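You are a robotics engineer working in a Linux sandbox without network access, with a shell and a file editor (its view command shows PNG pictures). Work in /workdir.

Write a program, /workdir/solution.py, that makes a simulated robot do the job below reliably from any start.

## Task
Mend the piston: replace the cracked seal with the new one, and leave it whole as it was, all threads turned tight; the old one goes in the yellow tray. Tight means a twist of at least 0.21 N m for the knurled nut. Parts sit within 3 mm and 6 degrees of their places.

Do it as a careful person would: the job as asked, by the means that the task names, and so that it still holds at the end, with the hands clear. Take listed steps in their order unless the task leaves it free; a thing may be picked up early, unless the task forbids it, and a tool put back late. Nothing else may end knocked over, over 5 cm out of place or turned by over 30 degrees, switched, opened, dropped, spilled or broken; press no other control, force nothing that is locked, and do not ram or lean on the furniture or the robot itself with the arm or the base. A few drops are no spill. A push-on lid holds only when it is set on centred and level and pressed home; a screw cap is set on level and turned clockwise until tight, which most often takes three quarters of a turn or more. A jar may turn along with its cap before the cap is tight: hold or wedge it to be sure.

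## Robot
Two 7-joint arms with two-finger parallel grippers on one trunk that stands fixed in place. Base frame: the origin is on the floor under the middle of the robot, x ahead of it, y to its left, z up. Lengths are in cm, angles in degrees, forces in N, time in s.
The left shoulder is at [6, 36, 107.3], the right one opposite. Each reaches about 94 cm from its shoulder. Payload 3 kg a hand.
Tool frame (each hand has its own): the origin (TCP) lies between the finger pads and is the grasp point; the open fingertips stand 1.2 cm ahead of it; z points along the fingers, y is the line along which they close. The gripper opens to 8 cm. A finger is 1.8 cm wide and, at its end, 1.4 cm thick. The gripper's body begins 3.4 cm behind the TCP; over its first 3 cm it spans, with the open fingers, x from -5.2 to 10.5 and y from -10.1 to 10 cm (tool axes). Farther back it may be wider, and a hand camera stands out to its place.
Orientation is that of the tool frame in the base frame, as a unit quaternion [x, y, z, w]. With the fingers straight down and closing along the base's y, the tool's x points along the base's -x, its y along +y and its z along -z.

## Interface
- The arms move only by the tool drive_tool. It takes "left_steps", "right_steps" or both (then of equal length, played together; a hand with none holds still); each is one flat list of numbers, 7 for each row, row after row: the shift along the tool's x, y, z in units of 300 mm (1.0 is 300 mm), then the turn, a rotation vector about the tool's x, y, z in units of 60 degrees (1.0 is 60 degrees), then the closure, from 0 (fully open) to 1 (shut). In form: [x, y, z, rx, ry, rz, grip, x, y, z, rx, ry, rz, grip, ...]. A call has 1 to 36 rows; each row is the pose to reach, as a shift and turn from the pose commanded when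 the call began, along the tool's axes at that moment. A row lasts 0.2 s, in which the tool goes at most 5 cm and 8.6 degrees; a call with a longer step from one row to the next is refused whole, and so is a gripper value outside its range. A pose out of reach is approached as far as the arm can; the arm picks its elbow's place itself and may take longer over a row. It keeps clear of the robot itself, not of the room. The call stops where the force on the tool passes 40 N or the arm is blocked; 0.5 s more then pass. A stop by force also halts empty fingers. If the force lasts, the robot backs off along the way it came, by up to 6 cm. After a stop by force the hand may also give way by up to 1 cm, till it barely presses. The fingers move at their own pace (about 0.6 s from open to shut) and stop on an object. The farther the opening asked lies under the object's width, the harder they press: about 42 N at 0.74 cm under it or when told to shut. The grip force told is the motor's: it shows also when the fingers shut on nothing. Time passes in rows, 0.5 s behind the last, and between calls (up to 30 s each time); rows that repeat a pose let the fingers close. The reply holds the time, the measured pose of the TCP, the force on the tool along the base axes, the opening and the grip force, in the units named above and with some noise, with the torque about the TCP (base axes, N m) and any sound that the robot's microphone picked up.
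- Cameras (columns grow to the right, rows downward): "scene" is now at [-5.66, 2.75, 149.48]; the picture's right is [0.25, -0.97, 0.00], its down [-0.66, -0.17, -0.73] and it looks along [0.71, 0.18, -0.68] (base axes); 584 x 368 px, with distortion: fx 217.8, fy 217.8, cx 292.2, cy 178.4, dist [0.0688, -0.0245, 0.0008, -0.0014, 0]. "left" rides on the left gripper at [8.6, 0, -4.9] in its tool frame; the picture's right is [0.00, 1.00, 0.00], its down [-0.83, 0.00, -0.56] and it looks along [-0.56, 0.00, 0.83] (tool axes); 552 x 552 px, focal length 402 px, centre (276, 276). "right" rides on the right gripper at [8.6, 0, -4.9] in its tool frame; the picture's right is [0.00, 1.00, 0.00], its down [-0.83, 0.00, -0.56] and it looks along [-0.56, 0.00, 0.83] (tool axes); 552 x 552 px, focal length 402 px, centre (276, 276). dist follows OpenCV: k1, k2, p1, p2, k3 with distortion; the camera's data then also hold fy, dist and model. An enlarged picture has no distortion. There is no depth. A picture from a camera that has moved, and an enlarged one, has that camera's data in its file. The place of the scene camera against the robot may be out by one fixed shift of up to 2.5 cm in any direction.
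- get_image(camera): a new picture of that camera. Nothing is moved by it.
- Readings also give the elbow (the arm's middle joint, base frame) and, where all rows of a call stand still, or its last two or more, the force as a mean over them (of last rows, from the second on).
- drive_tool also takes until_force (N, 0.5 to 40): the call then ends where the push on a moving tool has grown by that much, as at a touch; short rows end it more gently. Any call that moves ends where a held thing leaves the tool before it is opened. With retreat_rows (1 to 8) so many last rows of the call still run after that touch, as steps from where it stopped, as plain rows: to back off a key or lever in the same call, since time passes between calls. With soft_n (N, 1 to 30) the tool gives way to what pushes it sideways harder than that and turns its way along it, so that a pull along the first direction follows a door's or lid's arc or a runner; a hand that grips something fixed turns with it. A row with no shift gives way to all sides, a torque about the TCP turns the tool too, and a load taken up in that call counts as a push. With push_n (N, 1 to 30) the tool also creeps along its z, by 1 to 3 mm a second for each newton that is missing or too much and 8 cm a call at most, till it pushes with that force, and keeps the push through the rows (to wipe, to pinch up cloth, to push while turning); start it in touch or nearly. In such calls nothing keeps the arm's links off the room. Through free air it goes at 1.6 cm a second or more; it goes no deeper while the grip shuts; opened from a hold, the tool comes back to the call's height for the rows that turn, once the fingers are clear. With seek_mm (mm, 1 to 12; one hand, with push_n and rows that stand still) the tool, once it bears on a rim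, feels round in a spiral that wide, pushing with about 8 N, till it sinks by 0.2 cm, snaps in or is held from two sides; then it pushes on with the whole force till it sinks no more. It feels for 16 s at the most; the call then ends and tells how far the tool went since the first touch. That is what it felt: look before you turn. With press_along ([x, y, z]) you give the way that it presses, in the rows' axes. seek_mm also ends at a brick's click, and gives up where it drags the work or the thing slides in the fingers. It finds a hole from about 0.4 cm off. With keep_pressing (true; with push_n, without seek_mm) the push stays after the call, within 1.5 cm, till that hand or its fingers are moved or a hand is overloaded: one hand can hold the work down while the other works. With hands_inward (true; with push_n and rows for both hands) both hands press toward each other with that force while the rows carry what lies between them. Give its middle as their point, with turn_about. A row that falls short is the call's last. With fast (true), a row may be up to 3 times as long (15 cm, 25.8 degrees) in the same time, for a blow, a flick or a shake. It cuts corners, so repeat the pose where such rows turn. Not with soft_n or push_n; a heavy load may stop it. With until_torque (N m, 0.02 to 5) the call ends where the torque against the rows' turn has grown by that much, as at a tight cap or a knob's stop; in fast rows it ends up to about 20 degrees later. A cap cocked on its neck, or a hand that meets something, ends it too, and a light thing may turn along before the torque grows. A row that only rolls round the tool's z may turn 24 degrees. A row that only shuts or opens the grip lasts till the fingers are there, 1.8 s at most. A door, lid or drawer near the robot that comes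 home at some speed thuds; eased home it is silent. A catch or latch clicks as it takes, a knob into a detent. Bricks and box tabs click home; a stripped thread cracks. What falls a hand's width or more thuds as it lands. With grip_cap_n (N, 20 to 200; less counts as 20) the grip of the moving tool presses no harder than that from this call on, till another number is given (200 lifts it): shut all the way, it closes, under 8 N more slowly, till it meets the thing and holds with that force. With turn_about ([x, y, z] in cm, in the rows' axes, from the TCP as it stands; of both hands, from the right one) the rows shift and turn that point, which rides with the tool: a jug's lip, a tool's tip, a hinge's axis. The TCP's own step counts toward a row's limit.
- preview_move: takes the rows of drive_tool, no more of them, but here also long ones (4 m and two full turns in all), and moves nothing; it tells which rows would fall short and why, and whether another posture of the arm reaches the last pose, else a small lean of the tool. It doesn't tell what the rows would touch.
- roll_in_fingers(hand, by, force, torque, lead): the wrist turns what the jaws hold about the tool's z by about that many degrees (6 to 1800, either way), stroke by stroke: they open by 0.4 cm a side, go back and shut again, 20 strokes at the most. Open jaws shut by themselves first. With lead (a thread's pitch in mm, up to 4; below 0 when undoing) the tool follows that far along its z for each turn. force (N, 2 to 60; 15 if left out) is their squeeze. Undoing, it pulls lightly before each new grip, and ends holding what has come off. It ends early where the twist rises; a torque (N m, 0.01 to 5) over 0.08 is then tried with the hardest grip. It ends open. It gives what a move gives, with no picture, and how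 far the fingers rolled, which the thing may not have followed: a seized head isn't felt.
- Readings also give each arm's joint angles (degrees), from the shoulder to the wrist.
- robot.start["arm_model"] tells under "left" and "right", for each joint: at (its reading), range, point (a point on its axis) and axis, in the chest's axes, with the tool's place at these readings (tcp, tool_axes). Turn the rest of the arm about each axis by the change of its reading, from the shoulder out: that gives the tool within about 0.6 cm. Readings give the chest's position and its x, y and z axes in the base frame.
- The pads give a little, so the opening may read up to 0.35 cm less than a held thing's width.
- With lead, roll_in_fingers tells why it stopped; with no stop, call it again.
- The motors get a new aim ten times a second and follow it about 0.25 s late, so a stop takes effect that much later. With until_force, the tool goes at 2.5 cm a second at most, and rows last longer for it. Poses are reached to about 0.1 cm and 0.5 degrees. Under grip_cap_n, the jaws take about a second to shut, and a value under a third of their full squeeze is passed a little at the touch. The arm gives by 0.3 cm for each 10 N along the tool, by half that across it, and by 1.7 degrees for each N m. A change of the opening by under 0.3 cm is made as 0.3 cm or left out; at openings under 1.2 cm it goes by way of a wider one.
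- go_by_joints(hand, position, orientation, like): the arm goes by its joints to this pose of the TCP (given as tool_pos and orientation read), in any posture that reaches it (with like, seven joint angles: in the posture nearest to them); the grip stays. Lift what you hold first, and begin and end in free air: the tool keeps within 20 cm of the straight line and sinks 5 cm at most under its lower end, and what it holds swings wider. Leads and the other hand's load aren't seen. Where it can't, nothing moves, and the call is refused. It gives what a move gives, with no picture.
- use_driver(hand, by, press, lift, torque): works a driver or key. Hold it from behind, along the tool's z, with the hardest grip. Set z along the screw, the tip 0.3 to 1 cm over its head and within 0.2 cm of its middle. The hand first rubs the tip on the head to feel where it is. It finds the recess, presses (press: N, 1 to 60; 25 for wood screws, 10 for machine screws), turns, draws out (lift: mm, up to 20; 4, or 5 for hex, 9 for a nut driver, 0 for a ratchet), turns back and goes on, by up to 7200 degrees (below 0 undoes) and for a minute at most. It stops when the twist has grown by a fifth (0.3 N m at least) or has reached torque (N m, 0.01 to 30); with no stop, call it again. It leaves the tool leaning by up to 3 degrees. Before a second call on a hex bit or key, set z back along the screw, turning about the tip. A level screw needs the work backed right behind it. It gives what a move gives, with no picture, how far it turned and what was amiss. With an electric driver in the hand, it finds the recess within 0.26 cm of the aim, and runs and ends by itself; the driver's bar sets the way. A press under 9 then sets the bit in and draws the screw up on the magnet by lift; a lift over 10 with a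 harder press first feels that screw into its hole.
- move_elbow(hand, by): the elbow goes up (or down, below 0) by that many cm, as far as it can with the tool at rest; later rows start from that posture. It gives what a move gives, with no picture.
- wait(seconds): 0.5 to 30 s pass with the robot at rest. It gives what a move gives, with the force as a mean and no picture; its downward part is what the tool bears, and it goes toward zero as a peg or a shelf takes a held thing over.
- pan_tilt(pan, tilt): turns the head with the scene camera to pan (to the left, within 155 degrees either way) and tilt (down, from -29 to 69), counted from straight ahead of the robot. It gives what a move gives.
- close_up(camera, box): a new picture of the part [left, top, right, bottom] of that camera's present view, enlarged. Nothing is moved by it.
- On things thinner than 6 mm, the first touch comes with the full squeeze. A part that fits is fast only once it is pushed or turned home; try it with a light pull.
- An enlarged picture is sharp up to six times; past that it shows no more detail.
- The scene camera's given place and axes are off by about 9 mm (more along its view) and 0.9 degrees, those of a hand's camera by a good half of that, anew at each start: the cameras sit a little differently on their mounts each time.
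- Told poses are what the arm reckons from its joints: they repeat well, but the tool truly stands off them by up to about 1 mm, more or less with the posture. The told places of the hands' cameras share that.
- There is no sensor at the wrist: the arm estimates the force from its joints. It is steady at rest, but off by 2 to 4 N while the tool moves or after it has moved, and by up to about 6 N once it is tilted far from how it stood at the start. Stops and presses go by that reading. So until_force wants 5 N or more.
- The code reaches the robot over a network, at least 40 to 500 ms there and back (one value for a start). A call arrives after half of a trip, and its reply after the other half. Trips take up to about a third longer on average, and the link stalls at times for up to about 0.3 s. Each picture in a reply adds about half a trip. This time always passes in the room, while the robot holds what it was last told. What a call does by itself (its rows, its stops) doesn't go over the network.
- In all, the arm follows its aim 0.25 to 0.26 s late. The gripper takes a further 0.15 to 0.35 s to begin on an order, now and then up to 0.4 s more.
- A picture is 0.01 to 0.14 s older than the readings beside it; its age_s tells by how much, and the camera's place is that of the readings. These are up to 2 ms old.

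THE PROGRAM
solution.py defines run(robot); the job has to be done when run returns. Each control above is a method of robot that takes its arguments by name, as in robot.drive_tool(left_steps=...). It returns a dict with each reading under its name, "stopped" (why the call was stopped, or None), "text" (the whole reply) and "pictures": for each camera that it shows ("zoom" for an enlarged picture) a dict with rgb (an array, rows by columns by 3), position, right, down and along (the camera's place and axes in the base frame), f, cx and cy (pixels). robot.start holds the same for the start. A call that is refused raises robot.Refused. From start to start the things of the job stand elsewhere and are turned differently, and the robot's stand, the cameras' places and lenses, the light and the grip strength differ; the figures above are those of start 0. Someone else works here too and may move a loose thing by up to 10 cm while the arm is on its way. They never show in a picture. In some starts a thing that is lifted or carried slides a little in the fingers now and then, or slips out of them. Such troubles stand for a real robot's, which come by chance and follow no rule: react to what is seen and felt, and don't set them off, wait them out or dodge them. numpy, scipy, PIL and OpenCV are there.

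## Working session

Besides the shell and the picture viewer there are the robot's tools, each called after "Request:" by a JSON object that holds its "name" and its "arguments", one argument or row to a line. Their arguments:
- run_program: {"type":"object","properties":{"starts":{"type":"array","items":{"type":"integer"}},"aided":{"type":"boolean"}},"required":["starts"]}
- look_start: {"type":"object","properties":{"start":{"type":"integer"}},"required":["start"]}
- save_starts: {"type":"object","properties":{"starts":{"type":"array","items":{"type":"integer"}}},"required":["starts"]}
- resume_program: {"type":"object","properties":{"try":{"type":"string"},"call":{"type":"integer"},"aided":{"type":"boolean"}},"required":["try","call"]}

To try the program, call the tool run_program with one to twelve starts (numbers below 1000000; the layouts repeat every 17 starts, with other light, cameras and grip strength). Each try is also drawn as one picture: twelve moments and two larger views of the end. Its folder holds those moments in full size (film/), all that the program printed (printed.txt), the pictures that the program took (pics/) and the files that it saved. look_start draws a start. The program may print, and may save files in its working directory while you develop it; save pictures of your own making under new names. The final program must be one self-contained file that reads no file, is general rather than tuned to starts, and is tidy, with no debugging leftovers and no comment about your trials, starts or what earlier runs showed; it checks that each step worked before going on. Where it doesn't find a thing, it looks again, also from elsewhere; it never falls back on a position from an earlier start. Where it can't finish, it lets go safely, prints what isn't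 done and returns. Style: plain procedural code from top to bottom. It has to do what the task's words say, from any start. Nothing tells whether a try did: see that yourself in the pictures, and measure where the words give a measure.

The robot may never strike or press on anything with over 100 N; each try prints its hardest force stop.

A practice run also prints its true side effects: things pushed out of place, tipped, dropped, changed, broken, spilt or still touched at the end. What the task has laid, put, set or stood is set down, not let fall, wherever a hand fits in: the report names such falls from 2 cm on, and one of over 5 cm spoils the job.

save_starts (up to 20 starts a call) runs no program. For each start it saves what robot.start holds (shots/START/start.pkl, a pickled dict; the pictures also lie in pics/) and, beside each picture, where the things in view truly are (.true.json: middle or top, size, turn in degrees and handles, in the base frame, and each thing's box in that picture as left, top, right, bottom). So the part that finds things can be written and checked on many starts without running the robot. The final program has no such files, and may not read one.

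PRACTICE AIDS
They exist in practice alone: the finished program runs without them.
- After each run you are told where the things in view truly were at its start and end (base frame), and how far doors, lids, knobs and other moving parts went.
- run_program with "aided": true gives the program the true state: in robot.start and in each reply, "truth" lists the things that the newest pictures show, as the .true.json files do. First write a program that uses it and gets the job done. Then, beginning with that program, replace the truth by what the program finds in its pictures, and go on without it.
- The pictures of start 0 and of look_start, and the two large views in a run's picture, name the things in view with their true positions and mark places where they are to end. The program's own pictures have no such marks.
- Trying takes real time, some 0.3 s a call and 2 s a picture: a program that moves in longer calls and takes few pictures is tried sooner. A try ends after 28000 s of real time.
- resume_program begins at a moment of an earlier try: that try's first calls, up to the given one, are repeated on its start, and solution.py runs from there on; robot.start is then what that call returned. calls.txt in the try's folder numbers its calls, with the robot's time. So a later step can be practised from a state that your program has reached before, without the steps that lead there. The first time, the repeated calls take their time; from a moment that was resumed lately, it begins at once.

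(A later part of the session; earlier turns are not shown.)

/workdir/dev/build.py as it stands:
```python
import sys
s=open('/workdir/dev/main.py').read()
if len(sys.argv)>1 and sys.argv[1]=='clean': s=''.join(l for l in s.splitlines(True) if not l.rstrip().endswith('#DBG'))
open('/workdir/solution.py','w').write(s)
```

```bash
cd /workdir && python dev/build.py clean && wc -l solution.py && grep -n -i -E "dbg|truth|open\(|pickle|imwrite|trial|start [0-9]|run [0-9]" solution.py; sed -n 58,505p solution.py
```

```text
1315 solution.py

class Unfinished(Exception):
    """A step that could not be done."""


# ---------------------------------------------------------------- pictures

def unit(vector):
    return vector / np.linalg.norm(vector, axis=-1, keepdims=True)


def heading_to(vector):
    return np.degrees(np.arctan2(vector[1], vector[0]))


def along(heading):
    return np.array([np.cos(np.radians(heading)), np.sin(np.radians(heading)), 0.0])


def level_distance(points, place):
    return np.linalg.norm((points - place)[..., :2], axis=-1)


def white_of(rgb):
    """The colour of the plainest bright surface in a picture, which is the table."""
    pixels = rgb.reshape(-1, 3)[::7].astype(np.float32) + 1
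    pixels = pixels[pixels.mean(1) >= np.median(pixels.mean(1))]
    tint = 1 - pixels.min(1) / pixels.max(1)
    return np.median(pixels[tint <= np.median(tint)], axis=0)


def make_view(picture, white=None, mount=np.zeros(6)):
    """A picture with its camera; mount is the camera's shift and turn from its told pose."""
    u, _, vt = np.linalg.svd(np.array([picture["right"], picture["down"], picture["along"]]))
    axes = u @ vt
    return SimpleNamespace(
        rgb=picture["rgb"], white=white_of(picture["rgb"]) if white is None else white,
        eye=np.array(picture["position"]) + mount[:3] @ axes,
        axes=Rotation.from_rotvec(mount[3:]).as_matrix().T @ axes,
        focal=picture["f"], centre=np.array([picture["cx"], picture["cy"]]), cache={})


def project(view, points):
    local = (points - view.eye) @ view.axes.T
    return view.centre + view.focal * local[..., :2] / np.maximum(local[..., 2:], 0.1)


def sample(image, pixels):
    """The image's values at pixel positions of any shape; zero outside it."""
    flat = (pixels - 0.5).astype(np.float32).reshape(-1, 2)
    table = np.vstack([flat, np.zeros((-len(flat) % 1024, 2), np.float32)]).reshape(-1, 1024, 2)
    values = cv2.remap(image, table, None, cv2.INTER_LINEAR).reshape((-1,) + image.shape[2:])
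    return values[:len(flat)].reshape(pixels.shape[:-1] + image.shape[2:])


def share_in_picture(view, pixels):
    """The share of each set of pixels that lies in the picture; a small share counts as 0.7."""
    inside = ((pixels > 1) & (pixels < np.array(view.rgb.shape[1::-1]) - 1)).all(-1)
    return np.maximum(inside.mean(-1), 0.7)


def turned(view, lean):
    """The same view, in the axes of a part that leans."""
    return SimpleNamespace(**{**vars(view), "eye": view.eye @ lean, "axes": view.axes @ lean})


def colour_map(view, colour):
    """How far each pixel has the named colour, from 0 to 1."""
    if colour not in view.cache:
        balanced = (cv2.GaussianBlur(view.rgb, (0, 0), 0.7) / view.white).astype(np.float32)
        hue, sat, val = cv2.split(cv2.cvtColor(balanced, cv2.COLOR_RGB2HSV))
        hue = (hue + 60) % 360 - 60
        terms = {
            "brass": [(hue, 17, 24), (hue, 43, 40), (sat, 0.2, 0.35), (val, 0.15, 0.3)],
            "yellow": [(hue, 29, 34), (hue, 64, 58), (sat, 0.22, 0.36), (val, 0.08, 0.16)],
            "red": [(hue, -20, -10), (hue, 20, 14), (sat, 0.2, 0.35), (val, 0.1, 0.2)],
            "navy": [(hue, 180, 200), (hue, 260, 240), (sat, 0.08, 0.2), (val, 0.7, 0.5)],
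            "black": [(val, 0.5, 0.33), (sat, 0.7, 0.5)],
            "steel": [(sat, 0.5, 0.3), (val, 0.2, 0.35)],
            "table": [(sat, 0.45, 0.35), (val, 0.15, 0.25)],
        }[colour]
        view.cache[colour] = np.prod(
            [np.clip((x - no) / (yes - no), 0, 1) for x, no, yes in terms], axis=0)
    return view.cache[colour]


def smoothed(view, blur):
    return cv2.GaussianBlur(np.sqrt(view.rgb.astype(np.float32) / 255), (0, 0), blur)


def edge_map(view, blur):
    """Each pixel's edge as a vector of twice its angle, whose length levels off with contrast."""
    if blur not in view.cache:
        image = smoothed(view, blur)
        gx, gy = (cv2.Sobel(image, -1, *order, scale=blur / 8) for order in ((1, 0), (0, 1)))
        edges = np.dstack([(gx * gx - gy * gy).sum(2), 2 * (gx * gy).sum(2)])
        contrast = np.sqrt(np.linalg.norm(edges, axis=2, keepdims=True)) + 1e-6
        view.cache[blur] = edges / (contrast * (contrast + 0.02))
    return view.cache[blur]


# ---------------------------------------------------------------- matching round parts

def piston_rings(parts):
    return CORE + [(inner, outer, bottom + part.seat, top + part.seat, chamfer, colour)
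                   for part in parts for inner, outer, bottom, top, chamfer, colour in part.rings]


def circle(radius, height, count):
    angles = np.linspace(0, 2 * np.pi, count, endpoint=False)
    return np.c_[radius * np.cos(angles), radius * np.sin(angles), np.full(count, height)]


def visible(rings, points, eye):
    """Which points on the rings the rings themselves do not hide."""
    path = points[:, None] + unit(eye - points)[:, None] * np.geomspace(0.05, 6, 50)[:, None]
    radius, height = np.hypot(path[..., 0], path[..., 1]), path[..., 2]
    hidden = np.zeros(len(points), bool)
    for inner, outer, bottom, top, chamfer, _ in rings:
        across = np.minimum(outer - radius, radius - inner) if inner else outer - radius
        deep = np.minimum(height - bottom, top - height)
        hidden |= ((across > 0.012) & (deep > -0.012) & (across + deep > chamfer + 0.012)).any(1)
    return ~hidden


def outline(rings, eye):
    """Points on the edges of the rings that show from eye, and the edges' directions there."""
    points, tangents = [], []
    for inner, outer, bottom, top, chamfer, _ in rings:
        near, far, step = (top, bottom, chamfer) if eye[2] > bottom else (bottom, top, -chamfer)
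        corners = [(outer, far + step), (outer, near - step), (outer - chamfer, near)]
        if inner:
            corners += [(inner + chamfer, near), (inner, near - step), (inner, far + step)]
        for radius, height in corners:
            points.append(circle(radius, height, int(20 + 22 * radius)))
            tangents.append(np.cross(UP, points[-1]) / radius)
        heights = np.arange(bottom + chamfer + 0.1, top - chamfer, 0.2)[:, None]
        graze = np.degrees(np.arccos(min(1, outer / np.hypot(eye[0], eye[1]))))
        for side in (-graze, graze):
            points.append(outer * along(heading_to(eye) + side) + heights * UP)
            tangents.append(np.tile(UP, (len(heights), 1)))
    points, tangents = np.vstack(points), np.vstack(tangents)
    shown = visible(rings, points, eye)
    return points[shown], tangents[shown]


def faces(rings, eye):
    """For each colour of the rings, points on their faces that show from eye."""
    found = {}
    for inner, outer, bottom, top, _, colour in rings:
        near = top if eye[2] > bottom else bottom
        points = np.vstack([circle(outer, (bottom + top) / 2, 24),
                            circle(outer - 0.38 if inner else outer / 2, near, 18)])
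        found.setdefault(colour, []).extend(points[visible(rings, points, eye)])
    return {colour: np.array(points) for colour, points in found.items() if colour and points}


def edge_normals(view, points, tangents):
    pixels = project(view, points)
    ahead = unit(project(view, points + 0.01 * tangents) - pixels)
    return pixels, np.c_[-ahead[:, 1], ahead[:, 0]]


def colour_match(view, rings, places):
    scores = []
    for colour, points in faces(rings, view.eye - places.mean(0)).items():
        pixels = project(view, places[:, None] + points)
        shown = share_in_picture(view, pixels)
        scores.append(sample(colour_map(view, colour), pixels).mean(1) / shown)
    return np.min(scores, axis=0)


def match(view, rings, places, step):
    """How well the picture shows the rings at each of some places that lie step apart."""
    middle = places.mean(0)
    score = colour_match(view, rings, places)
    likely = score > 0.3
    if likely.any():
        points, tangents = outline(rings, view.eye - middle)
        nx, ny = edge_normals(view, points + middle, tangents)[1].T
        blur = round(max(0.8, 0.6 * step * view.focal / np.linalg.norm(middle - view.eye)), 1)
        pixels = project(view, places[likely, None] + points)
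        agreement = sample(edge_map(view, blur), pixels) * np.c_[nx * nx - ny * ny, 2 * nx * ny]
        score[likely] *= agreement.sum(2).mean(1) / share_in_picture(view, pixels[:, ::4])
    return score * likely


def lattice(half_sizes, steps):
    ticks = [np.arange(-round(half / step), round(half / step) + 1) * step
             for half, step in zip(half_sizes, steps)]
    return np.stack(np.meshgrid(*ticks, indexing="ij"), -1)


def search_level(views, rings, middle, span, avoid=()):
    """The place at the height of middle where all the views show the rings best, and its score."""
    tile = lattice((4, 4, 0), (0.25, 0.25, 1)).reshape(-1, 3)
    best, best_score = middle, 0.0
    for centre in middle + lattice((span - 4, span - 4, 0), (8, 8, 1)).reshape(-1, 3):
        pixel = project(views[0], centre)
        margin = 6 * views[0].focal / np.linalg.norm(centre - views[0].eye)
        if (pixel < -margin).any() or (pixel - margin > views[0].rgb.shape[1::-1]).any():
            continue
        score = np.min([match(view, rings, centre + tile, 0.25) for view in views], axis=0)
        for place in avoid:
            score[level_distance(centre + tile, place) < 2] = 0
        if score.max() > best_score:
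            best, best_score = centre + tile[score.argmax()], score.max()
    return best, best_score


def search_around(view, rings, guess, span, step):
    """The place within span of the guess where the view shows the rings best, and its score."""
    ray = unit(guess - view.eye)
    side = unit(np.cross(ray, view.axes[1]))
    stride = min(step * np.linalg.norm(guess - view.eye) / 2.5, 0.9)
    offsets = lattice((span, span, max(span, 2 * stride)), (step, step, stride))
    places = guess + offsets.reshape(-1, 3) @ np.array([side, np.cross(ray, side), ray])
    score = match(view, rings, places, step)
    return places[score.argmax()] if score.max() > 0 else guess, score.max()


def nearest_edges(view, points, tangents, reach):
    """The picture's edges near the points: their pixels, normals and weights, and pixels per cm."""
    pixels, normals = edge_normals(view, points, tangents)
    scale = view.focal / np.linalg.norm(points.mean(0) - view.eye)
    blur = max(0.7, 0.012 * scale)
    across = np.arange(-np.ceil(2 * reach * scale) - 3, np.ceil(2 * reach * scale) + 4) / 2
    lengthwise = np.linspace(-0.04, 0.04, 5)[:, None] * scale
    grid = (pixels[:, None, None] + across[:, None, None] * normals[:, None, None]
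            + lengthwise * (normals[:, ::-1] * [1, -1])[:, None, None])
    profile = sample(smoothed(view, blur), grid).mean(2)
    slope = np.linalg.norm(profile[:, 2:] - profile[:, :-2], axis=2)
    before, here, after, across = slope[:, :-2], slope[:, 1:-1], slope[:, 2:], across[2:-2]
    peaks = here * (here >= before) * (here > after) * np.exp(-(across / (reach * scale)) ** 2)
    pick = np.arange(len(points)), peaks.argmax(1)
    bend = np.minimum(before[pick] - 2 * here[pick] + after[pick], -1e-9)
    offset = across[pick[1]] + 0.25 * (before[pick] - after[pick]) / bend
    usable = ((peaks[pick] > 0) & (grid.min((1, 2)) > 1).all(1)
              & (grid.max((1, 2)) < np.array(view.rgb.shape[1::-1]) - 1).all(1))
    weights = usable * here[pick] / (here[pick] + 0.02 / blur)
    return pixels + np.where(usable, offset, 0)[:, None] * normals, normals, weights, scale


def fit(view, rings, guess, span, lean=None):
    """Fit the rings, upright or from a guess of their lean. Gives their pose and its quality."""
    stiffness, reaches = (50, (0.07, 0.04)) if lean is None else (0.05, (0.1, 0.07, 0.05, 0.04))
    lean = np.eye(3) if lean is None else lean
    if lean[2, 2] < 1:
        reaches = (0.25, 0.16) + reaches
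    view = turned(view, lean)
    guess, _ = search_around(view, rings, guess @ lean, span, 0.12)
    pose = np.r_[search_around(view, rings, guess, 0.16, 0.04)[0], 0, 0]

    def tipped(pose):
        return Rotation.from_rotvec([pose[3], pose[4], 0]).as_matrix()

    def misses(pose):
        pixels = project(view, points @ tipped(pose).T + pose[:3])
        return ((pixels - edges) * normals).sum(1) / scale

    for reach in reaches:
        turn = tipped(pose)
        points, tangents = outline(rings, (view.eye - pose[:3]) @ turn)
        edges, normals, weights, scale = nearest_edges(
            view, points @ turn.T + pose[:3], tangents @ turn.T, reach)
        pose = least_squares(lambda pose: np.r_[misses(pose) * weights, pose[3:] * stiffness],
                             pose, loss="soft_l1" if reach > 0.08 else "cauchy", f_scale=0.008).x
    agreement = (weights * (np.abs(misses(pose)) < 0.03)).mean() / share_in_picture(view, edges)
    axis = lean @ tipped(pose)[:, 2]
    return SimpleNamespace(
        place=lean @ pose[:3], axis=axis, degrees=np.degrees(np.arccos(np.clip(axis[2], -1, 1))),
        quality=agreement * min(1, colour_match(view, rings, pose[None, :3])[0] / 0.6))


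def leans(angles):
    """Turns that lean a part by each of the angles, toward sides about 20 degrees apart."""
    found = []
    for angle in angles:
        count = max(1, round(18 * np.sin(np.radians(angle))))
        found += [Rotation.from_rotvec(angle * along(side), degrees=True).as_matrix()
                  for side in np.arange(count) * 360 / count]
    return found


def fit_part(view, part, guess, span, most_lean):
    """Fit a loose part. It is taken to lie about flat unless a leaning pose fits clearly better."""
    def promise(lean):
        return search_around(turned(view, lean), part.rings, guess @ lean, span, 0.25)[1]

    best = fit(view, part.rings, guess, span, np.eye(3))
    if most_lean == 180:
        # The collar's edges are faint, so an overturned nut never fits as well as an upright one.
        overturned = fit(view, part.rings, guess, span, leans([180])[0])
        best = overturned if overturned.quality > max(best.quality - 0.1, 0.3) else best
    if best.quality > 0.5:
        return best
    tried = sorted(leans(range(15, min(most_lean, 75) + 1, 15)), key=promise)[-4:]
    fits = [fit(view, part.rings, guess, span, lean)
            for lean in tried + leans([90] if most_lean >= 90 else [])]
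    return max(fits + [best], key=lambda found: found.quality + 0.08 * (found is best))


def resting_height(part, axis):
    """How high a part's middle is over its lowest point while it leans along an axis."""
    return max(outer * np.hypot(axis[0], axis[1]) - height * axis[2]
               for _, outer, bottom, top, _, _ in part.rings for height in (bottom, top))


# ---------------------------------------------------------------- tray and obstacles

def ground_grid(middle, height):
    return lattice((34, 34, 0), (0.25, 0.25, 1))[:, :, 0] + at_height(middle, height)


def changes(job, sets):
    """Places on the table that a survey shows unlike the first one did, the most changed first."""
    ground = ground_grid(job.piston, job.table + 1)

    def change(*views):
        old, new = (sample(smoothed(view, 1.0)[:FINGER_ROW], project(view, ground))
                    for view in views)
        shown = (np.minimum(old, new) > 0.05).all(2)
        ratio = np.log((new + 0.05) / (old + 0.05))
        difference = np.linalg.norm(ratio - np.median(ratio[shown], axis=0), axis=2)
        return cv2.GaussianBlur(np.minimum(difference, 0.25) * shown, (0, 0), 4)

    if np.linalg.norm(sets[0][0].eye - job.first_views[0][0].eye) > 1:
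        return []
    score = np.max([np.minimum(change(old[0], new[0]), change(old[1], new[1]))
                    for old, new in zip(job.first_views, sets)], axis=0)
    peaks = (score == cv2.dilate(score, np.ones((25, 25)))) & (score > 0.11)
    return ground[peaks][np.argsort(-score[peaks])][:10]


def find_tray(job, views, middle):
    """The tray's floor, heading and score, from the yellow rectangle in some views."""
    ground = ground_grid(middle, job.table + TRAY_FLOOR)
    votes, count = 0, 0
    for view in views:
        pixels = project(view, np.array([ground, ground + (TRAY_RIM - TRAY_FLOOR) * UP]))
        shown = sample(np.ones_like(colour_map(view, "yellow"))[:FINGER_ROW], pixels).min(0)
        votes += shown * (sample(colour_map(view, "yellow"), pixels).min(0) - 0.5)
        count += shown
    patch = lattice((10, 10), (0.25, 0.25))
    best = SimpleNamespace(score=-1.0)
    for heading in range(0, 180, 5):
        axes = np.array([along(heading)[:2], along(heading + 90)[:2]])
        beyond = (np.abs(patch @ axes.T) - TRAY_SIZE / 2).max(2)
        inside = (beyond < 0) * np.where(beyond > -2, 1, 0.3)
        border = (beyond >= 0) & (beyond < 1.8)
        score = cv2.filter2D(votes / np.maximum(count, 1), -1,
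                             inside / inside.sum() - border / border.sum(),
                             borderType=cv2.BORDER_CONSTANT)
        if score.max() > best.score:
            best = SimpleNamespace(floor=ground.reshape(-1, 3)[score.argmax()], heading=heading,
                                   score=score.max())
    return best


def over_tray(tray, points):
    """How far the points lie outside the tray's outline; below zero within it."""
    axes = np.array([along(tray.heading), along(tray.heading + 90)])
    return (np.abs((points - tray.floor) @ axes.T) - TRAY_SIZE / 2).max(-1)


def stereo_points(views, table):
    """Points on whatever stands on the table, by sweeping a level plane through the views."""
    def lens(view):
        cx, cy = view.centre - 0.5
        return np.array([[view.focal, 0, cx], [0, view.focal, cy], [0, 0, 1]]) @ view.axes

    def local_mean(image):
        return cv2.blur(image, (9, 9))

    first = views[0]
    images = [smoothed(view, 0.8)[:, :, 1:].mean(2) for view in views]
    seen = images[0][:FINGER_ROW]
    mean = local_mean(seen)
    spread = local_mean(seen * seen) - mean * mean
    drops = 1 / np.linspace(1 / (first.eye[2] - table + 2), 1 / (first.eye[2] - table - 18), 70)
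    likeness = np.ones((len(drops),) + seen.shape, np.float32)
    for layer, drop in zip(likeness, drops):
        for view, image in zip(views[1:], images[1:]):
            plane = np.eye(3) - np.outer(first.eye - view.eye, UP) / drop
            other = cv2.warpPerspective(
                image, lens(view) @ plane @ np.linalg.inv(lens(first)), seen.shape[::-1],
                flags=cv2.INTER_LINEAR | cv2.WARP_INVERSE_MAP)
            other_mean = local_mean(other)
            both = (spread + local_mean(other * other) - other_mean * other_mean) / 2
            shared = local_mean(seen * other) - mean * other_mean
            np.minimum(layer, shared / (both + 1e-5), out=layer)
    index, best = likeness.argmax(0), likeness.max(0)
    far = np.abs(np.arange(len(drops))[:, None, None] - index) > 5
    sure = (best > 0.78) & (best > np.where(far, likeness, -1).max(0) + 0.1) & (spread > 1.5e-4)
    _, labels, stats, _ = cv2.connectedComponentsWithStats(sure.astype(np.uint8))
    rows, columns = np.nonzero(sure & (stats[labels, cv2.CC_STAT_AREA] >= 30))
    rays = np.c_[columns, rows, np.ones(len(rows))] @ np.linalg.inv(lens(first)).T
    points = first.eye - rays * (drops[index[rows, columns]] / rays[:, 2])[:, None]
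    cells, counts = np.unique(np.round(points / 0.7), axis=0, return_counts=True)
    points = 0.7 * cells[counts >= 6]
    return points[points[:, 2] > table + 0.9]


def clearance(points, tcp, axes, opening):
    """The least gap between the points and the hand while it comes straight down to a pose."""
    fingers = ((-FINGER_WIDTH / 2, -opening / 2 - 1.8, -3.4),
               (FINGER_WIDTH / 2, opening / 2 + 1.8, FINGERTIP))
    points = points[level_distance(points, tcp) < 22]
    if len(points) < 3:
        return 10.0
    local = (points - tcp - np.array([0, 2, 4.5, 8, 12])[:, None, None] * UP) @ axes
    gaps = np.full(len(points), 10.0)
    for low, high in HAND_BOXES + [fingers]:
        outside = np.maximum(np.array(low) - local, local - np.array(high))
        gap = np.linalg.norm(np.maximum(outside, 0), axis=2) + np.minimum(outside.max(2), 0)
        gaps = np.minimum(gaps, gap.min(0))
    return np.partition(gaps, 2)[2]


def righting_tilt(axis):
    """The hand's tilt that stands a held part upright, given its axis in the tool's axes."""
    return np.degrees(np.arctan2(-axis[0], -axis[2]))


def plan_approach(job, tcp, opening, points, tilts=TILTS, axis=UP):
    """The tool axes that reach tcp with much room around the hand and little strain on the arm.

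    The jaws close across the axis of the part there, from a tilt that lets the hand right it.
    """
    present = swing_of(job, job.axes) if job.held else 0
    best = SimpleNamespace(axes=None, room=-np.inf, score=-np.inf)
    for tilt in tilts:
        for swing in np.sign(job.shoulder[1]) * np.arange(-180, SWING + 1, 10):
            axes = tool_axes(heading_to(tcp - job.shoulder) + swing, tilt)
            wrist = tcp - 21 * axes[:, 2] - job.shoulder
            reach = np.linalg.norm(wrist - 8.8 * unit(wrist - axes[:, 2] * (wrist @ axes[:, 2])))
            righting = righting_tilt(axis @ axes)
            strain = (0.003 * abs(swing - present) + 0.02 * max(0, abs(swing) - SWING)
                      + 0.04 * abs(tilt) + 0.4 * max(0, reach - ARM_REACH + 2)
                      + 0.07 * abs(righting - np.clip(righting, min(TILTS), max(TILTS))))
            if reach > ARM_REACH or abs(axis @ axes[:, 1]) > 0.1 or 2.0 - strain < best.score:
                continue
            room = clearance(points, tcp, axes, opening)
            score = min(room, 2.0) + 3 * min(room - 0.4, 0) - strain
            if score > best.score:
                best = SimpleNamespace(axes=axes, room=room, score=score)
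    return best
```

```bash
cd /workdir && awk '/finding the work/{f=1} /handling parts/{f=0} f' solution.py
```

```text
# ---------------------------------------------------------------- finding the work

def use_arm(job, hand):
    job.hand = hand
    job.shoulder = np.add(job.reply["chest position"],
                          job.robot.start["arm_model"][hand]["point"][0])
    read(job, job.reply)


def draw_back(job, hand):
    use_arm(job, hand)
    travel(job, job.shoulder * [1, 0.83, 1] + [30, 0, 9], tool_axes(-10 * np.sign(job.shoulder[1])))


def navy_patches(view):
    """The middles of the dark blue patches in a view, the lowest first."""
    _, _, stats, middles = cv2.connectedComponentsWithStats(
        (colour_map(view, "navy") > 0.4).astype(np.uint8))
    areas = stats[:, cv2.CC_STAT_AREA]
    return sorted(middles[(areas >= 8) & (areas < 1500)], key=lambda middle: -middle[1])


def spot_piston(job):
    """Rough places of the piston from the head's camera, which looks around until it shows."""
    rings = VISE + piston_rings([OLD_SEAL, DISC, NUT])
    middle = np.array([60.0, 0.0, USUAL_TABLE_HEIGHT + PISTON_OVER_TABLE])
    pan, tilt = job.reply["head pan, tilt"]
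    for attempt, turn in enumerate((0, 0, 35, -35)):
        if attempt == 1:
            draw_back(job, "left")
            draw_back(job, "right")
        if turn:
            job.robot.pan_tilt(pan=pan + turn, tilt=tilt)
        view = make_view(job.robot.get_image(camera="scene")["pictures"]["scene"])
        size = np.array(view.rgb.shape[1::-1])
        for patch in navy_patches(view)[:12]:
            corner = np.clip(patch - [0, 6] - size / 12, 0, size - size // 6).astype(int)
            box = np.r_[corner, corner + size // 6].tolist()
            zoom = make_view(job.robot.close_up(camera="scene", box=box)["pictures"]["zoom"])
            place, score = search_level([zoom], rings, middle, 68)
            if score > 0.2:
                yield place


def sight_piston(job):
    """Bring the nearer hand before the piston and find it with that hand's camera."""
    rings = piston_rings([OLD_SEAL, DISC, NUT])
    for place in spot_piston(job):
        near, far = ("left", "right") if place[1] > 0 else ("right", "left")
        draw_back(job, far)
        use_arm(job, near)
        job.heading = heading_to(place - job.shoulder)
        travel(job, place + 23 * UP - 12 * along(job.heading), tool_axes(job.heading))
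        job.white = None
        view = note_camera(job)
        job.white = view.white
        place, _ = search_level([view], rings, place, 12)
        found = fit(close_up(job, place + UP, 5), rings, place, 1.5)
        if found.quality > 0.35:
            job.piston = found.place
            job.heading = heading_to(job.piston - job.shoulder)
            return
    raise Unfinished("the piston was not found")


def solve_mount(job, sightings, height=None):
    """The piston's place and the camera's mount that make all the sightings agree."""
    def errors(x):
        rows = [x[3:6] / 0.6, x[6:] / 0.01]
        for view, place in sightings:
            seen = Rotation.from_rotvec(x[6:]).apply(view.axes @ (place - view.eye))
            miss = view.eye + (seen + x[3:6]) @ view.axes - x[:3]
            ray, distance = unit(place - view.eye), np.linalg.norm(seen)
            deep = ray * (ray @ miss)
            rows.append((miss - deep) / (0.02 + 0.001 * distance)
                        + deep / (0.02 + 0.0004 * distance ** 2))
        if height is not None:
            rows.append([(x[2] - height) / 0.04])
        return np.concatenate(rows)

    result = least_squares(errors, np.r_[job.piston, np.zeros(6)], loss="soft_l1", f_scale=2.0)
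    job.piston, job.mount = result.x[:3], result.x[3:]
    job.table = job.piston[2] - PISTON_OVER_TABLE


def calibrate(job):
    """Look at the piston from several sides and touch its top, to learn how the camera sits."""
    rings = piston_rings([OLD_SEAL, DISC, NUT])
    sightings = []
    square_arm(job)
    for back, left, height, swing, tilt in ((10, 9, 20, 0, 0), (10, -9, 20, 0, 0), (5, 0, 8, 0, 18),
                                            (0, 0, 7, 45, 0), (0, 0, 7, 90, 0), (2, 0, 12, 0, 0),
                                            (0, 0, 7, -90, 0), (0, 0, 7, -45, 0), (0, 0, 7, 0, 0)):
        offset = height * UP - back * along(job.heading) + left * along(job.heading + 90)
        travel(job, job.piston + offset, tool_axes(job.heading + swing, tilt))
        view = close_up(job, job.piston + 1.5 * UP, 4.4)
        found = fit(view, rings, job.piston, 1.8)
        if found.quality > 0.35:
            sightings.append((view, found.place))
    if len(sightings) < 6:
        raise Unfinished("the piston could not be measured")
    solve_mount(job, sightings)
    axes, contact = tool_axes(job.heading), job.piston + (PISTON_TOP + FINGERTIP) * UP
    set_jaws(job, 1.6)
    for _ in range(3):
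        travel(job, contact + 0.8 * UP, axes)
        miss = lower(job, contact - 0.7 * UP, axes) - 0.7
        if abs(miss) < 0.6:
            solve_mount(job, sightings, job.piston[2] + miss)
            rise(job)
            note_camera(job)
            return
    raise Unfinished("the piston's top was not felt where it was seen")


def survey(job, middle, turn=0):
    """Photograph the table around middle in sets of three views, and map what stands on it."""
    rise(job)
    heading = heading_to(middle) + turn
    station = at_height(middle, job.table + 30) - 21 * along(heading)
    travel(job, at_height(job.tcp, job.table + 20) - 4 * along(heading))
    job.views, job.fresh = [], True
    for side in (24, -24):
        views = []
        ahead, left = along(heading + side), along(heading + side + 90)
        for offset in (np.zeros(3), 5 * left, 4 * ahead + 3 * UP):
            travel(job, station + offset, tool_axes(heading + side, 14))
            views.append(picture(job))
        job.views.append(views)
    job.first_views = job.first_views or job.views
    square_arm(job)
    points = np.vstack([stereo_points(views, job.table) for views in job.views])
    tall = points[(points[:, 2] > job.table + 3) & (level_distance(points, job.piston) > 5)]
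    pairs = cKDTree(tall).query_pairs(9, output_type="ndarray")
    between = 1.2 * np.unique(np.round(tall[pairs[::7]].mean(1) / 1.2), axis=0)
    column = [circle(2.1, height, 16) + job.piston for height in np.arange(-7, PISTON_TOP, 0.8)]
    job.points = np.vstack([points, between, *column])


def searches(job):
    """The views of the last survey, then those of new surveys from here and from elsewhere.

    Once things have moved the last survey is passed over, unless the hand is busy with a part.
    """
    if job.fresh or job.held:
        yield job.views
    left = along(heading_to(job.piston) + 90)
    for aside, turn in ((0, 0), (10, -30), (-10, 30)):
        survey(job, job.piston + aside * left, turn)
        yield job.views


def likely_places(job, part):
    """Where a part may lie on the table: where it was left, else where the surveys suggest it."""
    if part.name in job.left_at:
        yield job.left_at.pop(part.name)
        job.fresh = False
    middle = at_height(job.piston, job.table + part.rest)
    for sets in searches(job):
        taken = np.array([job.piston, *job.left_at.values()])
        results = [search_level(views[:2], part.rings, middle, 36, taken) for views in sets]
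        place, score = max(results, key=lambda result: result[1])
        if score > 0.33:
            yield place
        for place in changes(job, sets):
            if level_distance(taken, place).min() > 2.5:
                yield place


def locate_tray(job):
    for sets in searches(job):
        tray = find_tray(job, sets[0] + sets[1], job.piston)
        if tray.score > 0.55:
            return tray
    raise Unfinished("the yellow tray was not found")


def bare_radius(view, spot):
    """How far around a spot a view shows nothing but table. Soft shadows do not count."""
    if "bare" not in view.cache:
        edges = np.linalg.norm(edge_map(view, 1.5), axis=2)
        view.cache["bare"] = colour_map(view, "table") * (edges < 0.6)
    radii = np.arange(0.2, 6.5, 0.15)
    rings = spot + radii[:, None, None] * circle(1, 0, 80)
    bare = (sample(view.cache["bare"], project(view, rings)) > 0.5).mean(1) > 0.96
    return radii[np.argmin(np.r_[bare[:-1], False])]


def free_spot(job, part):
    """A bare spot near the piston with room for the hand, and axes that right the held part."""
    tilt = np.clip(righting_tilt(job.grasp_axis), min(TILTS), max(TILTS))
    spots = lattice((18, 18, 0), (1.5, 1.5, 1)).reshape(-1, 3) + at_height(job.piston, job.table)
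    for sets in searches(job):
        options = []
        for spot in spots:
            radius = min(max(bare_radius(view, spot) for view in sets[0] + sets[1]),
                         np.partition(level_distance(job.points, spot), 2)[2])
            margin = min(radius - part.width / 2, 3.0)
            if margin > 1.7:
                plan = plan_approach(job, spot + (part.rest + part.grasp) * UP, part.opening,
                                     job.points, [tilt])
                if plan.room > 0.5:
                    options.append((margin + plan.score - 0.1 * level_distance(spot, job.piston),
                                    spot, plan.axes))
        if options:
            return max(options, key=lambda option: option[0])[1:]
    raise Unfinished("there is no free spot for the %s" % part.name)
```

Request:
{"name": "run_program", "arguments": {
  "starts": [151,152,153,154,155,156,157,158,159,160,161,162],
  "aided": false
}}

```text
start 151: the program ran to its end; ended at 595 s after 380 calls; force stops 0; side effects: none; picture: runs/036_start151/film.png
truly, at the start (base frame, cm): new seal middle [67.9, 20.1, 74.5], turned 132.0 degrees; brass crown disc middle [75.3, 23.7, 83.1], turned -45.0 degrees; knurled nut middle [75.3, 23.7, 84.4], turned -45.0 degrees; cracked seal middle [75.3, 23.7, 82.1], turned -45.0 degrees; tray top [84.0, 6.3, 74.4], turned -59.0 degrees; walnut tamper grip middle [53.0, 37.5, 75.8], turned -45.0 degrees; brass pommel middle [50.1, 31.7, 74.9], turned -45.0 degrees; blue levelling collar middle [59.3, 42.3, 74.5], turned -45.0 degrees; yellow tray middle [84.0, 6.3, 75.1], turned -59.0 degrees
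truly, at the end (base frame, cm): new seal middle [75.3, 23.7, 82.1], turned 84.0 degrees; brass crown disc middle [75.4, 23.7, 83.1], turned -112.0 degrees; knurled nut middle [75.3, 23.7, 84.4], turned -52.0 degrees; cracked seal middle [84.2, 5.6, 74.9], turned -49.0 degrees; tray top [84.0, 6.3, 74.4], turned -59.0 degrees; walnut tamper grip middle [53.0, 37.5, 75.8], turned -45.0 degrees; brass pommel middle [50.1, 31.7, 74.9], turned -45.0 degrees; door middle [47.5, -54.6, 99.9], turned to 0.0 degrees (shut 0.0, open 100.0); blue levelling collar middle [59.3, 42.3, 74.5], turned -45.0 degrees; tamping disc middle [65.2, 48.6, 77.7], turned -45.0 degrees; yellow tray middle [84.0, 6.3, 75.1], turned -59.0 degrees; leaflet middle [100.0, 39.2, 87.3], turned -34.0 degrees
truly, parts that move: door turns from 0 (shut) to 100 (open) degrees: 0 at the start, 0 to 0 on the way, 0 at the end
Done: the piston has its new seal and is tight; the old seal is in the tray.

start 152: the program ran to its end; ended at 549 s after 369 calls; force stops 0; side effects: none; picture: runs/036_start152/film.png
truly, at the start (base frame, cm): new seal middle [63.2, 21.4, 74.5], turned -81.0 degrees; brass crown disc middle [68.2, 30.8, 83.1], turned -45.0 degrees; knurled nut middle [68.2, 30.8, 84.4], turned -45.0 degrees; cracked seal middle [68.2, 30.8, 82.1], turned -45.0 degrees; tray top [78.1, 14.6, 74.4], turned -47.0 degrees; walnut tamper grip middle [46.0, 44.5, 75.8], turned -45.0 degrees; brass pommel middle [43.0, 38.7, 74.9], turned -45.0 degrees; yellow tray middle [78.1, 14.6, 75.1], turned -47.0 degrees; blue levelling collar middle [52.2, 49.4, 74.5], turned -45.0 degrees
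truly, at the end (base frame, cm): new seal middle [68.2, 30.8, 82.1], turned -80.0 degrees; brass crown disc middle [68.3, 30.7, 83.1], turned -100.0 degrees; knurled nut middle [68.2, 30.8, 84.4], turned -112.0 degrees; cracked seal middle [78.3, 14.6, 74.9], turned -45.0 degrees; tray top [78.3, 14.8, 74.4], turned -47.0 degrees; door middle [40.4, -47.5, 99.9], turned to 0.0 degrees (shut 0.0, open 100.0); walnut tamper grip middle [46.0, 44.5, 75.8], turned -45.0 degrees; brass pommel middle [43.0, 38.7, 74.9], turned -45.0 degrees; blue levelling collar middle [52.2, 49.4, 74.5], turned -45.0 degrees; tamping disc middle [58.1, 55.7, 77.7], turned -45.0 degrees; yellow tray middle [78.3, 14.8, 75.1], turned -47.0 degrees; leaflet middle [89.5, 41.4, 87.3], turned -40.0 degrees
truly, parts that move: door turns from 0 (shut) to 100 (open) degrees: 0 at the start, 0 to 0 on the way, 0 at the end
Done: the piston has its new seal and is tight; the old seal is in the tray.

start 153: the program ran to its end; ended at 654 s after 364 calls; force stops 0; side effects: none; picture: runs/036_start153/film.png
truly, at the start (base frame, cm): new seal middle [64.6, 20.1, 74.5], turned -66.0 degrees; brass crown disc middle [68.2, 30.8, 83.1], turned -45.0 degrees; knurled nut middle [68.2, 30.8, 84.4], turned -45.0 degrees; cracked seal middle [68.2, 30.8, 82.1], turned -45.0 degrees; tray top [76.7, 15.4, 74.4], turned -37.0 degrees; brass pommel middle [43.0, 38.7, 74.9], turned -45.0 degrees; walnut tamper grip middle [46.0, 44.5, 75.8], turned -45.0 degrees; blue levelling collar middle [52.2, 49.4, 74.5], turned -45.0 degrees; door middle [40.4, -47.5, 99.9], turned to 0.0 degrees (shut 0.0, open 100.0)
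truly, at the end (base frame, cm): new seal middle [68.2, 30.8, 82.1], turned -66.0 degrees; brass crown disc middle [68.2, 30.7, 83.1], turned -86.0 degrees; knurled nut middle [68.2, 30.8, 84.4], turned -107.0 degrees; cracked seal middle [76.9, 15.1, 74.9], turned -39.0 degrees; tray top [76.7, 15.5, 74.4], turned -37.0 degrees; door middle [40.4, -47.5, 99.9], turned to 0.0 degrees (shut 0.0, open 100.0); walnut tamper grip middle [46.0, 44.5, 75.8], turned -45.0 degrees; brass pommel middle [43.0, 38.7, 74.9], turned -45.0 degrees; blue levelling collar middle [52.2, 49.4, 74.5], turned -45.0 degrees; leaflet middle [85.6, 38.5, 87.3], turned -46.0 degrees; tamping disc middle [58.1, 55.7, 77.7], turned -45.0 degrees; yellow tray middle [76.7, 15.5, 75.1], turned -37.0 degrees
truly, parts that move: door turns from 0 (shut) to 100 (open) degrees: 0 at the start, 0 to 0 on the way, 0 at the end
Done: the piston has its new seal and is tight; the old seal is in the tray.

start 154: the program ran to its end; ended at 538 s after 335 calls; force stops 0; side effects: none; picture: runs/036_start154/film.png
truly, at the start (base frame, cm): new seal middle [69.1, -13.8, 74.5], turned 26.0 degrees; brass crown disc middle [70.0, -26.5, 83.1], turned -90.0 degrees; knurled nut middle [70.0, -26.5, 84.4], turned -90.0 degrees; cracked seal middle [70.0, -26.5, 82.1], turned -90.0 degrees; tray top [76.0, -36.9, 74.4], turned -77.0 degrees; brass pommel middle [57.8, -3.0, 74.9], turned -90.0 degrees; walnut tamper grip middle [64.0, -1.0, 75.8], turned -90.0 degrees
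truly, at the end (base frame, cm): new seal middle [70.0, -26.5, 82.1], turned 27.0 degrees; brass crown disc middle [70.0, -26.4, 83.1], turned -127.0 degrees; knurled nut middle [70.0, -26.5, 84.4], turned -152.0 degrees; cracked seal middle [76.2, -36.8, 74.9], turned -89.0 degrees; tray top [76.4, -36.8, 74.4], turned -77.0 degrees; yellow tray middle [76.4, -36.8, 75.1], turned -77.0 degrees; brass pommel middle [57.8, -3.0, 74.9], turned -90.0 degrees; walnut tamper grip middle [64.0, -1.0, 75.8], turned -90.0 degrees; blue levelling collar middle [71.8, -2.0, 74.5], turned -90.0 degrees; leaflet middle [96.1, -32.2, 87.3], turned -86.0 degrees; tamping disc middle [80.5, -1.7, 77.7], turned -90.0 degrees
Done: the piston has its new seal and is tight; the old seal is in the tray.

start 155: the program ran to its end; ended at 630 s after 329 calls; force stops 0; side effects: none; picture: runs/036_start155/film.png
truly, at the start (base frame, cm): new seal middle [66.5, 16.1, 74.5], turned -137.0 degrees; brass crown disc middle [75.3, 23.7, 83.1], turned -45.0 degrees; knurled nut middle [75.3, 23.7, 84.4], turned -45.0 degrees; cracked seal middle [75.3, 23.7, 82.1], turned -45.0 degrees; tray top [67.4, 35.0, 74.4], turned 124.0 degrees; walnut tamper grip middle [53.0, 37.5, 75.8], turned -45.0 degrees; brass pommel middle [50.1, 31.7, 74.9], turned -45.0 degrees; blue levelling collar middle [59.3, 42.3, 74.5], turned -45.0 degrees; red towel middle [37.5, 63.4, 76.2], its own corners [[34.0, 59.0, 74.3], [45.9, 56.8, 75.3], [45.7, 61.9, 74.3], [27.9, 70.1, 74.3]], 22% lying open; tamping disc middle [65.2, 48.6, 77.7], turned -45.0 degrees; yellow tray middle [67.4, 35.0, 75.1], turned 124.0 degrees
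truly, at the end (base frame, cm): new seal middle [75.3, 23.7, 82.1], turned -138.0 degrees; brass crown disc middle [75.3, 23.7, 83.1], turned -49.0 degrees; knurled nut middle [75.3, 23.7, 84.4], turned -53.0 degrees; cracked seal middle [67.3, 34.9, 74.9], turned -44.0 degrees; tray top [67.4, 34.9, 74.4], turned 124.0 degrees; yellow tray middle [67.4, 34.9, 75.1], turned 124.0 degrees; walnut tamper grip middle [53.0, 37.5, 75.8], turned -45.0 degrees; brass pommel middle [50.1, 31.7, 74.9], turned -45.0 degrees; door middle [47.5, -54.6, 99.9], turned to 0.0 degrees (shut 0.0, open 100.0); blue levelling collar middle [59.3, 42.3, 74.5], turned -45.0 degrees; tamping disc middle [65.2, 48.6, 77.7], turned -45.0 degrees; leaflet middle [96.1, 40.2, 87.3], turned -39.0 degrees
truly, parts that move: door turns from 0 (shut) to 100 (open) degrees: 0 at the start, 0 to 0 on the way, 0 at the end
Done: the piston has its new seal and is tight; the old seal is in the tray.

start 156: the program ran to its end; ended at 537 s after 355 calls; force stops 0; side effects: none; picture: runs/036_start156/film.png
truly, at the start (base frame, cm): new seal middle [63.5, -15.9, 74.5], turned 161.0 degrees; brass crown disc middle [70.0, -21.5, 83.1], turned -90.0 degrees; knurled nut middle [70.0, -21.5, 84.4], turned -90.0 degrees; cracked seal middle [70.0, -21.5, 82.1], turned -90.0 degrees; tray top [61.7, -30.4, 74.4], turned -118.0 degrees; brass pommel middle [57.8, 2.0, 74.9], turned -90.0 degrees; walnut tamper grip middle [64.0, 4.0, 75.8], turned -90.0 degrees; yellow tray middle [61.7, -30.4, 75.1], turned -118.0 degrees
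truly, at the end (base frame, cm): new seal middle [70.0, -21.5, 82.1], turned 161.0 degrees; brass crown disc middle [70.0, -21.5, 83.1], turned -125.0 degrees; knurled nut middle [70.0, -21.5, 84.4], turned -109.0 degrees; cracked seal middle [61.8, -30.5, 74.9], turned -89.0 degrees; tray top [61.8, -30.5, 74.4], turned -119.0 degrees; yellow tray middle [61.8, -30.5, 75.1], turned -119.0 degrees; brass pommel middle [57.8, 2.0, 74.9], turned -90.0 degrees; walnut tamper grip middle [64.0, 4.0, 75.8], turned -90.0 degrees; blue levelling collar middle [71.8, 3.0, 74.5], turned -90.0 degrees; leaflet middle [95.9, -24.7, 87.3], turned -110.0 degrees; tamping disc middle [80.5, 3.3, 77.7], turned -90.0 degrees
Done: the piston has its new seal and is tight; the old seal is in the tray.

start 157: the program ran to its end; ended at 559 s after 335 calls; force stops 0; side effects: none; picture: runs/036_start157/film.png
truly, at the start (base frame, cm): new seal middle [81.5, 16.9, 74.5], turned -119.0 degrees; brass crown disc middle [71.8, 27.2, 83.1], turned -45.0 degrees; knurled nut middle [71.8, 27.2, 84.4], turned -45.0 degrees; cracked seal middle [71.8, 27.2, 82.1], turned -45.0 degrees; tray top [66.3, 36.9, 74.4], turned 101.0 degrees; walnut tamper grip middle [49.5, 41.0, 75.8], turned -45.0 degrees; brass pommel middle [46.5, 35.2, 74.9], turned -45.0 degrees; blue levelling collar middle [55.7, 45.8, 74.5], turned -45.0 degrees; tamping disc middle [61.7, 52.2, 77.7], turned -45.0 degrees; yellow tray middle [66.3, 36.9, 75.1], turned 101.0 degrees
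truly, at the end (base frame, cm): new seal middle [71.8, 27.2, 82.1], turned -117.0 degrees; brass crown disc middle [71.8, 27.2, 83.1], turned -53.0 degrees; knurled nut middle [71.8, 27.2, 84.4], turned -53.0 degrees; cracked seal middle [66.2, 36.7, 74.9], turned -46.0 degrees; tray top [66.1, 36.8, 74.4], turned 101.0 degrees; door middle [44.0, -51.1, 99.9], turned to 0.0 degrees (shut 0.0, open 100.0); yellow tray middle [66.1, 36.8, 75.1], turned 101.0 degrees; walnut tamper grip middle [49.5, 41.0, 75.8], turned -45.0 degrees; brass pommel middle [46.5, 35.2, 74.9], turned -45.0 degrees; blue levelling collar middle [55.7, 45.8, 74.5], turned -45.0 degrees; tamping disc middle [61.7, 52.2, 77.7], turned -45.0 degrees; leaflet middle [90.8, 45.4, 87.3], turned -45.0 degrees
truly, parts that move: door turns from 0 (shut) to 100 (open) degrees: 0 at the start, 0 to 0 on the way, 0 at the end
Done: the piston has its new seal and is tight; the old seal is in the tray.

start 158: the program ran to its end; ended at 504 s after 323 calls; force stops 0; side effects: none; picture: runs/036_start158/film.png
truly, at the start (base frame, cm): new seal middle [62.7, -14.7, 74.5], turned 67.0 degrees; brass crown disc middle [70.0, -21.5, 83.1], turned -90.0 degrees; knurled nut middle [70.0, -21.5, 84.4], turned -90.0 degrees; cracked seal middle [70.0, -21.5, 82.1], turned -90.0 degrees; tray top [70.8, -32.2, 74.4], turned -87.0 degrees; walnut tamper grip middle [64.0, 4.0, 75.8], turned -90.0 degrees; brass pommel middle [57.8, 2.0, 74.9], turned -90.0 degrees; blue levelling collar middle [71.8, 3.0, 74.5], turned -90.0 degrees; tamping disc middle [80.5, 3.3, 77.7], turned -90.0 degrees; red towel middle [71.3, 33.3, 76.2], its own corners [[65.7, 32.7, 74.3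], [72.6, 22.7, 75.3], [76.1, 26.5, 74.3], [69.2, 44.8, 74.3]], 22% lying open
truly, at the end (base frame, cm): new seal middle [70.0, -21.5, 82.1], turned 68.0 degrees; brass crown disc middle [70.0, -21.5, 83.1], turned -96.0 degrees; knurled nut middle [70.0, -21.5, 84.4], turned -174.0 degrees; cracked seal middle [70.8, -32.3, 74.9], turned -90.0 degrees; tray top [70.8, -32.2, 74.4], turned -87.0 degrees; yellow tray middle [70.8, -32.2, 75.1], turned -87.0 degrees; leaflet middle [90.8, -22.6, 87.3], turned -86.0 degrees; brass pommel middle [57.8, 2.0, 74.9], turned -90.0 degrees; walnut tamper grip middle [64.0, 4.0, 75.8], turned -90.0 degrees; blue levelling collar middle [71.8, 3.0, 74.5], turned -90.0 degrees; tamping disc middle [80.5, 3.3, 77.7], turned -90.0 degrees
Done: the piston has its new seal and is tight; the old seal is in the tray.

start 159: the program ran to its end; ended at 567 s after 332 calls; force stops 0; side effects: none; picture: runs/036_start159/film.png
truly, at the start (base frame, cm): new seal middle [67.4, 13.9, 74.5], turned -179.0 degrees; brass crown disc middle [75.3, 23.7, 83.1], turned -45.0 degrees; knurled nut middle [75.3, 23.7, 84.4], turned -45.0 degrees; cracked seal middle [75.3, 23.7, 82.1], turned -45.0 degrees; tray top [83.2, 8.7, 74.4], turned -42.0 degrees; walnut tamper grip middle [53.0, 37.5, 75.8], turned -45.0 degrees; brass pommel middle [50.1, 31.7, 74.9], turned -45.0 degrees; blue levelling collar middle [59.3, 42.3, 74.5], turned -45.0 degrees; tamping disc middle [65.2, 48.6, 77.7], turned -45.0 degrees
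truly, at the end (base frame, cm): new seal middle [75.3, 23.7, 82.1], turned -179.0 degrees; brass crown disc middle [75.3, 23.7, 83.1], turned -2.0 degrees; knurled nut middle [75.3, 23.7, 84.4], turned -157.0 degrees; cracked seal middle [83.4, 8.1, 74.9], turned -54.0 degrees; tray top [83.1, 8.5, 74.4], turned -42.0 degrees; walnut tamper grip middle [53.0, 37.5, 75.8], turned -45.0 degrees; brass pommel middle [50.1, 31.7, 74.9], turned -45.0 degrees; door middle [47.5, -54.6, 99.9], turned to 0.0 degrees (shut 0.0, open 100.0); blue levelling collar middle [59.3, 42.3, 74.5], turned -45.0 degrees; tamping disc middle [65.2, 48.6, 77.7], turned -45.0 degrees; leaflet middle [92.4, 33.4, 87.3], turned -31.0 degrees; yellow tray middle [83.1, 8.5, 75.1], turned -42.0 degrees
truly, parts that move: door turns from 0 (shut) to 100 (open) degrees: 0 at the start, 0 to 0 on the way, 0 at the end
Done: the piston has its new seal and is tight; the old seal is in the tray.

start 160: the program ran to its end; ended at 583 s after 357 calls; force stops 0; side effects: none; picture: runs/036_start160/film.png
truly, at the start (base frame, cm): new seal middle [61.4, 27.1, 74.5], turned -4.0 degrees; brass crown disc middle [71.8, 27.2, 83.1], turned -45.0 degrees; knurled nut middle [71.8, 27.2, 84.4], turned -45.0 degrees; cracked seal middle [71.8, 27.2, 82.1], turned -45.0 degrees; tray top [81.5, 20.4, 74.4], turned -54.0 degrees; walnut tamper grip middle [49.5, 41.0, 75.8], turned -45.0 degrees; brass pommel middle [46.5, 35.2, 74.9], turned -45.0 degrees; blue levelling collar middle [55.7, 45.8, 74.5], turned -45.0 degrees; yellow tray middle [81.5, 20.4, 75.1], turned -54.0 degrees
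truly, at the end (base frame, cm): new seal middle [71.8, 27.2, 82.1], turned -7.0 degrees; brass crown disc middle [71.8, 27.2, 83.1], turned -64.0 degrees; knurled nut middle [71.8, 27.2, 84.4], turned -63.0 degrees; cracked seal middle [81.6, 20.3, 74.9], turned -43.0 degrees; tray top [81.5, 20.4, 74.4], turned -54.0 degrees; door middle [44.0, -51.1, 99.9], turned to 0.0 degrees (shut 0.0, open 100.0); walnut tamper grip middle [49.5, 41.0, 75.8], turned -45.0 degrees; brass pommel middle [46.5, 35.2, 74.9], turned -45.0 degrees; blue levelling collar middle [55.7, 45.8, 74.5], turned -45.0 degrees; tamping disc middle [61.7, 52.2, 77.7], turned -45.0 degrees; yellow tray middle [81.5, 20.4, 75.1], turned -54.0 degrees; leaflet middle [91.5, 47.0, 87.3], turned -36.0 degrees
truly, parts that move: door turns from 0 (shut) to 100 (open) degrees: 0 at the start, 0 to 0 on the way, 0 at the end
Done: the piston has its new seal and is tight; the old seal is in the tray.

start 161: the program ran to its end; ended at 554 s after 364 calls; force stops 0; side effects: none; picture: runs/036_start161/film.png
truly, at the start (base frame, cm): new seal middle [69.2, -11.6, 74.5], turned 179.0 degrees; brass crown disc middle [70.0, -21.5, 83.1], turned -90.0 degrees; knurled nut middle [70.0, -21.5, 84.4], turned -90.0 degrees; cracked seal middle [70.0, -21.5, 82.1], turned -90.0 degrees; tray top [76.7, -36.9, 74.4], turned -113.0 degrees; brass pommel middle [57.8, 2.0, 74.9], turned -90.0 degrees; walnut tamper grip middle [64.0, 4.0, 75.8], turned -90.0 degrees; blue levelling collar middle [71.8, 3.0, 74.5], turned -90.0 degrees
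truly, at the end (base frame, cm): new seal middle [70.0, -21.6, 82.1], turned 180.0 degrees; brass crown disc middle [70.0, -21.5, 83.1], turned -106.0 degrees; knurled nut middle [70.0, -21.5, 84.4], turned -87.0 degrees; cracked seal middle [76.8, -37.1, 74.9], turned -91.0 degrees; tray top [76.8, -37.0, 74.4], turned -113.0 degrees; yellow tray middle [76.8, -37.0, 75.1], turned -113.0 degrees; brass pommel middle [57.8, 2.0, 74.9], turned -90.0 degrees; walnut tamper grip middle [64.0, 4.0, 75.8], turned -90.0 degrees; blue levelling collar middle [71.8, 3.0, 74.5], turned -90.0 degrees; tamping disc middle [80.5, 3.3, 77.7], turned -90.0 degrees
Done: the piston has its new seal and is tight; the old seal is in the tray.

start 162: the program ran to its end; ended at 569 s after 354 calls; force stops 0; side effects: none; picture: runs/036_start162/film.png
truly, at the start (base frame, cm): new seal middle [64.9, 20.9, 74.5], turned 20.0 degrees; brass crown disc middle [71.8, 27.2, 83.1], turned -45.0 degrees; knurled nut middle [71.8, 27.2, 84.4], turned -45.0 degrees; cracked seal middle [71.8, 27.2, 82.1], turned -45.0 degrees; tray top [77.5, 11.1, 74.4], turned -69.0 degrees; walnut tamper grip middle [49.5, 41.0, 75.8], turned -45.0 degrees; blue levelling collar middle [55.7, 45.8, 74.5], turned -45.0 degrees; tamping disc middle [61.7, 52.2, 77.7], turned -45.0 degrees; brass pommel middle [46.5, 35.2, 74.9], turned -45.0 degrees; red towel middle [34.0, 66.9, 76.2], its own corners [[30.4, 62.5, 74.3], [42.3, 60.3, 75.3], [42.1, 65.5, 74.3], [24.3, 73.6, 74.3]], 22% lying open
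truly, at the end (base frame, cm): new seal middle [71.7, 27.2, 82.1], turned 18.0 degrees; brass crown disc middle [71.8, 27.3, 83.1], turned -90.0 degrees; knurled nut middle [71.8, 27.2, 84.4], turned -123.0 degrees; cracked seal middle [77.5, 11.0, 74.9], turned -55.0 degrees; tray top [77.4, 11.1, 74.4], turned -70.0 degrees; door middle [44.0, -51.1, 99.9], turned to 0.0 degrees (shut 0.0, open 100.0); walnut tamper grip middle [49.5, 41.0, 75.8], turned -45.0 degrees; brass pommel middle [46.5, 35.2, 74.9], turned -45.0 degrees; blue levelling collar middle [55.7, 45.8, 74.5], turned -45.0 degrees; tamping disc middle [61.7, 52.2, 77.7], turned -45.0 degrees; leaflet middle [90.7, 36.9, 87.3], turned -53.0 degrees; yellow tray middle [77.4, 11.1, 75.1], turned -70.0 degrees
truly, parts that move: door turns from 0 (shut) to 100 (open) degrees: 0 at the start, 0 to 0 on the way, 0 at the end
Done: the piston has its new seal and is tight; the old seal is in the tray.
```

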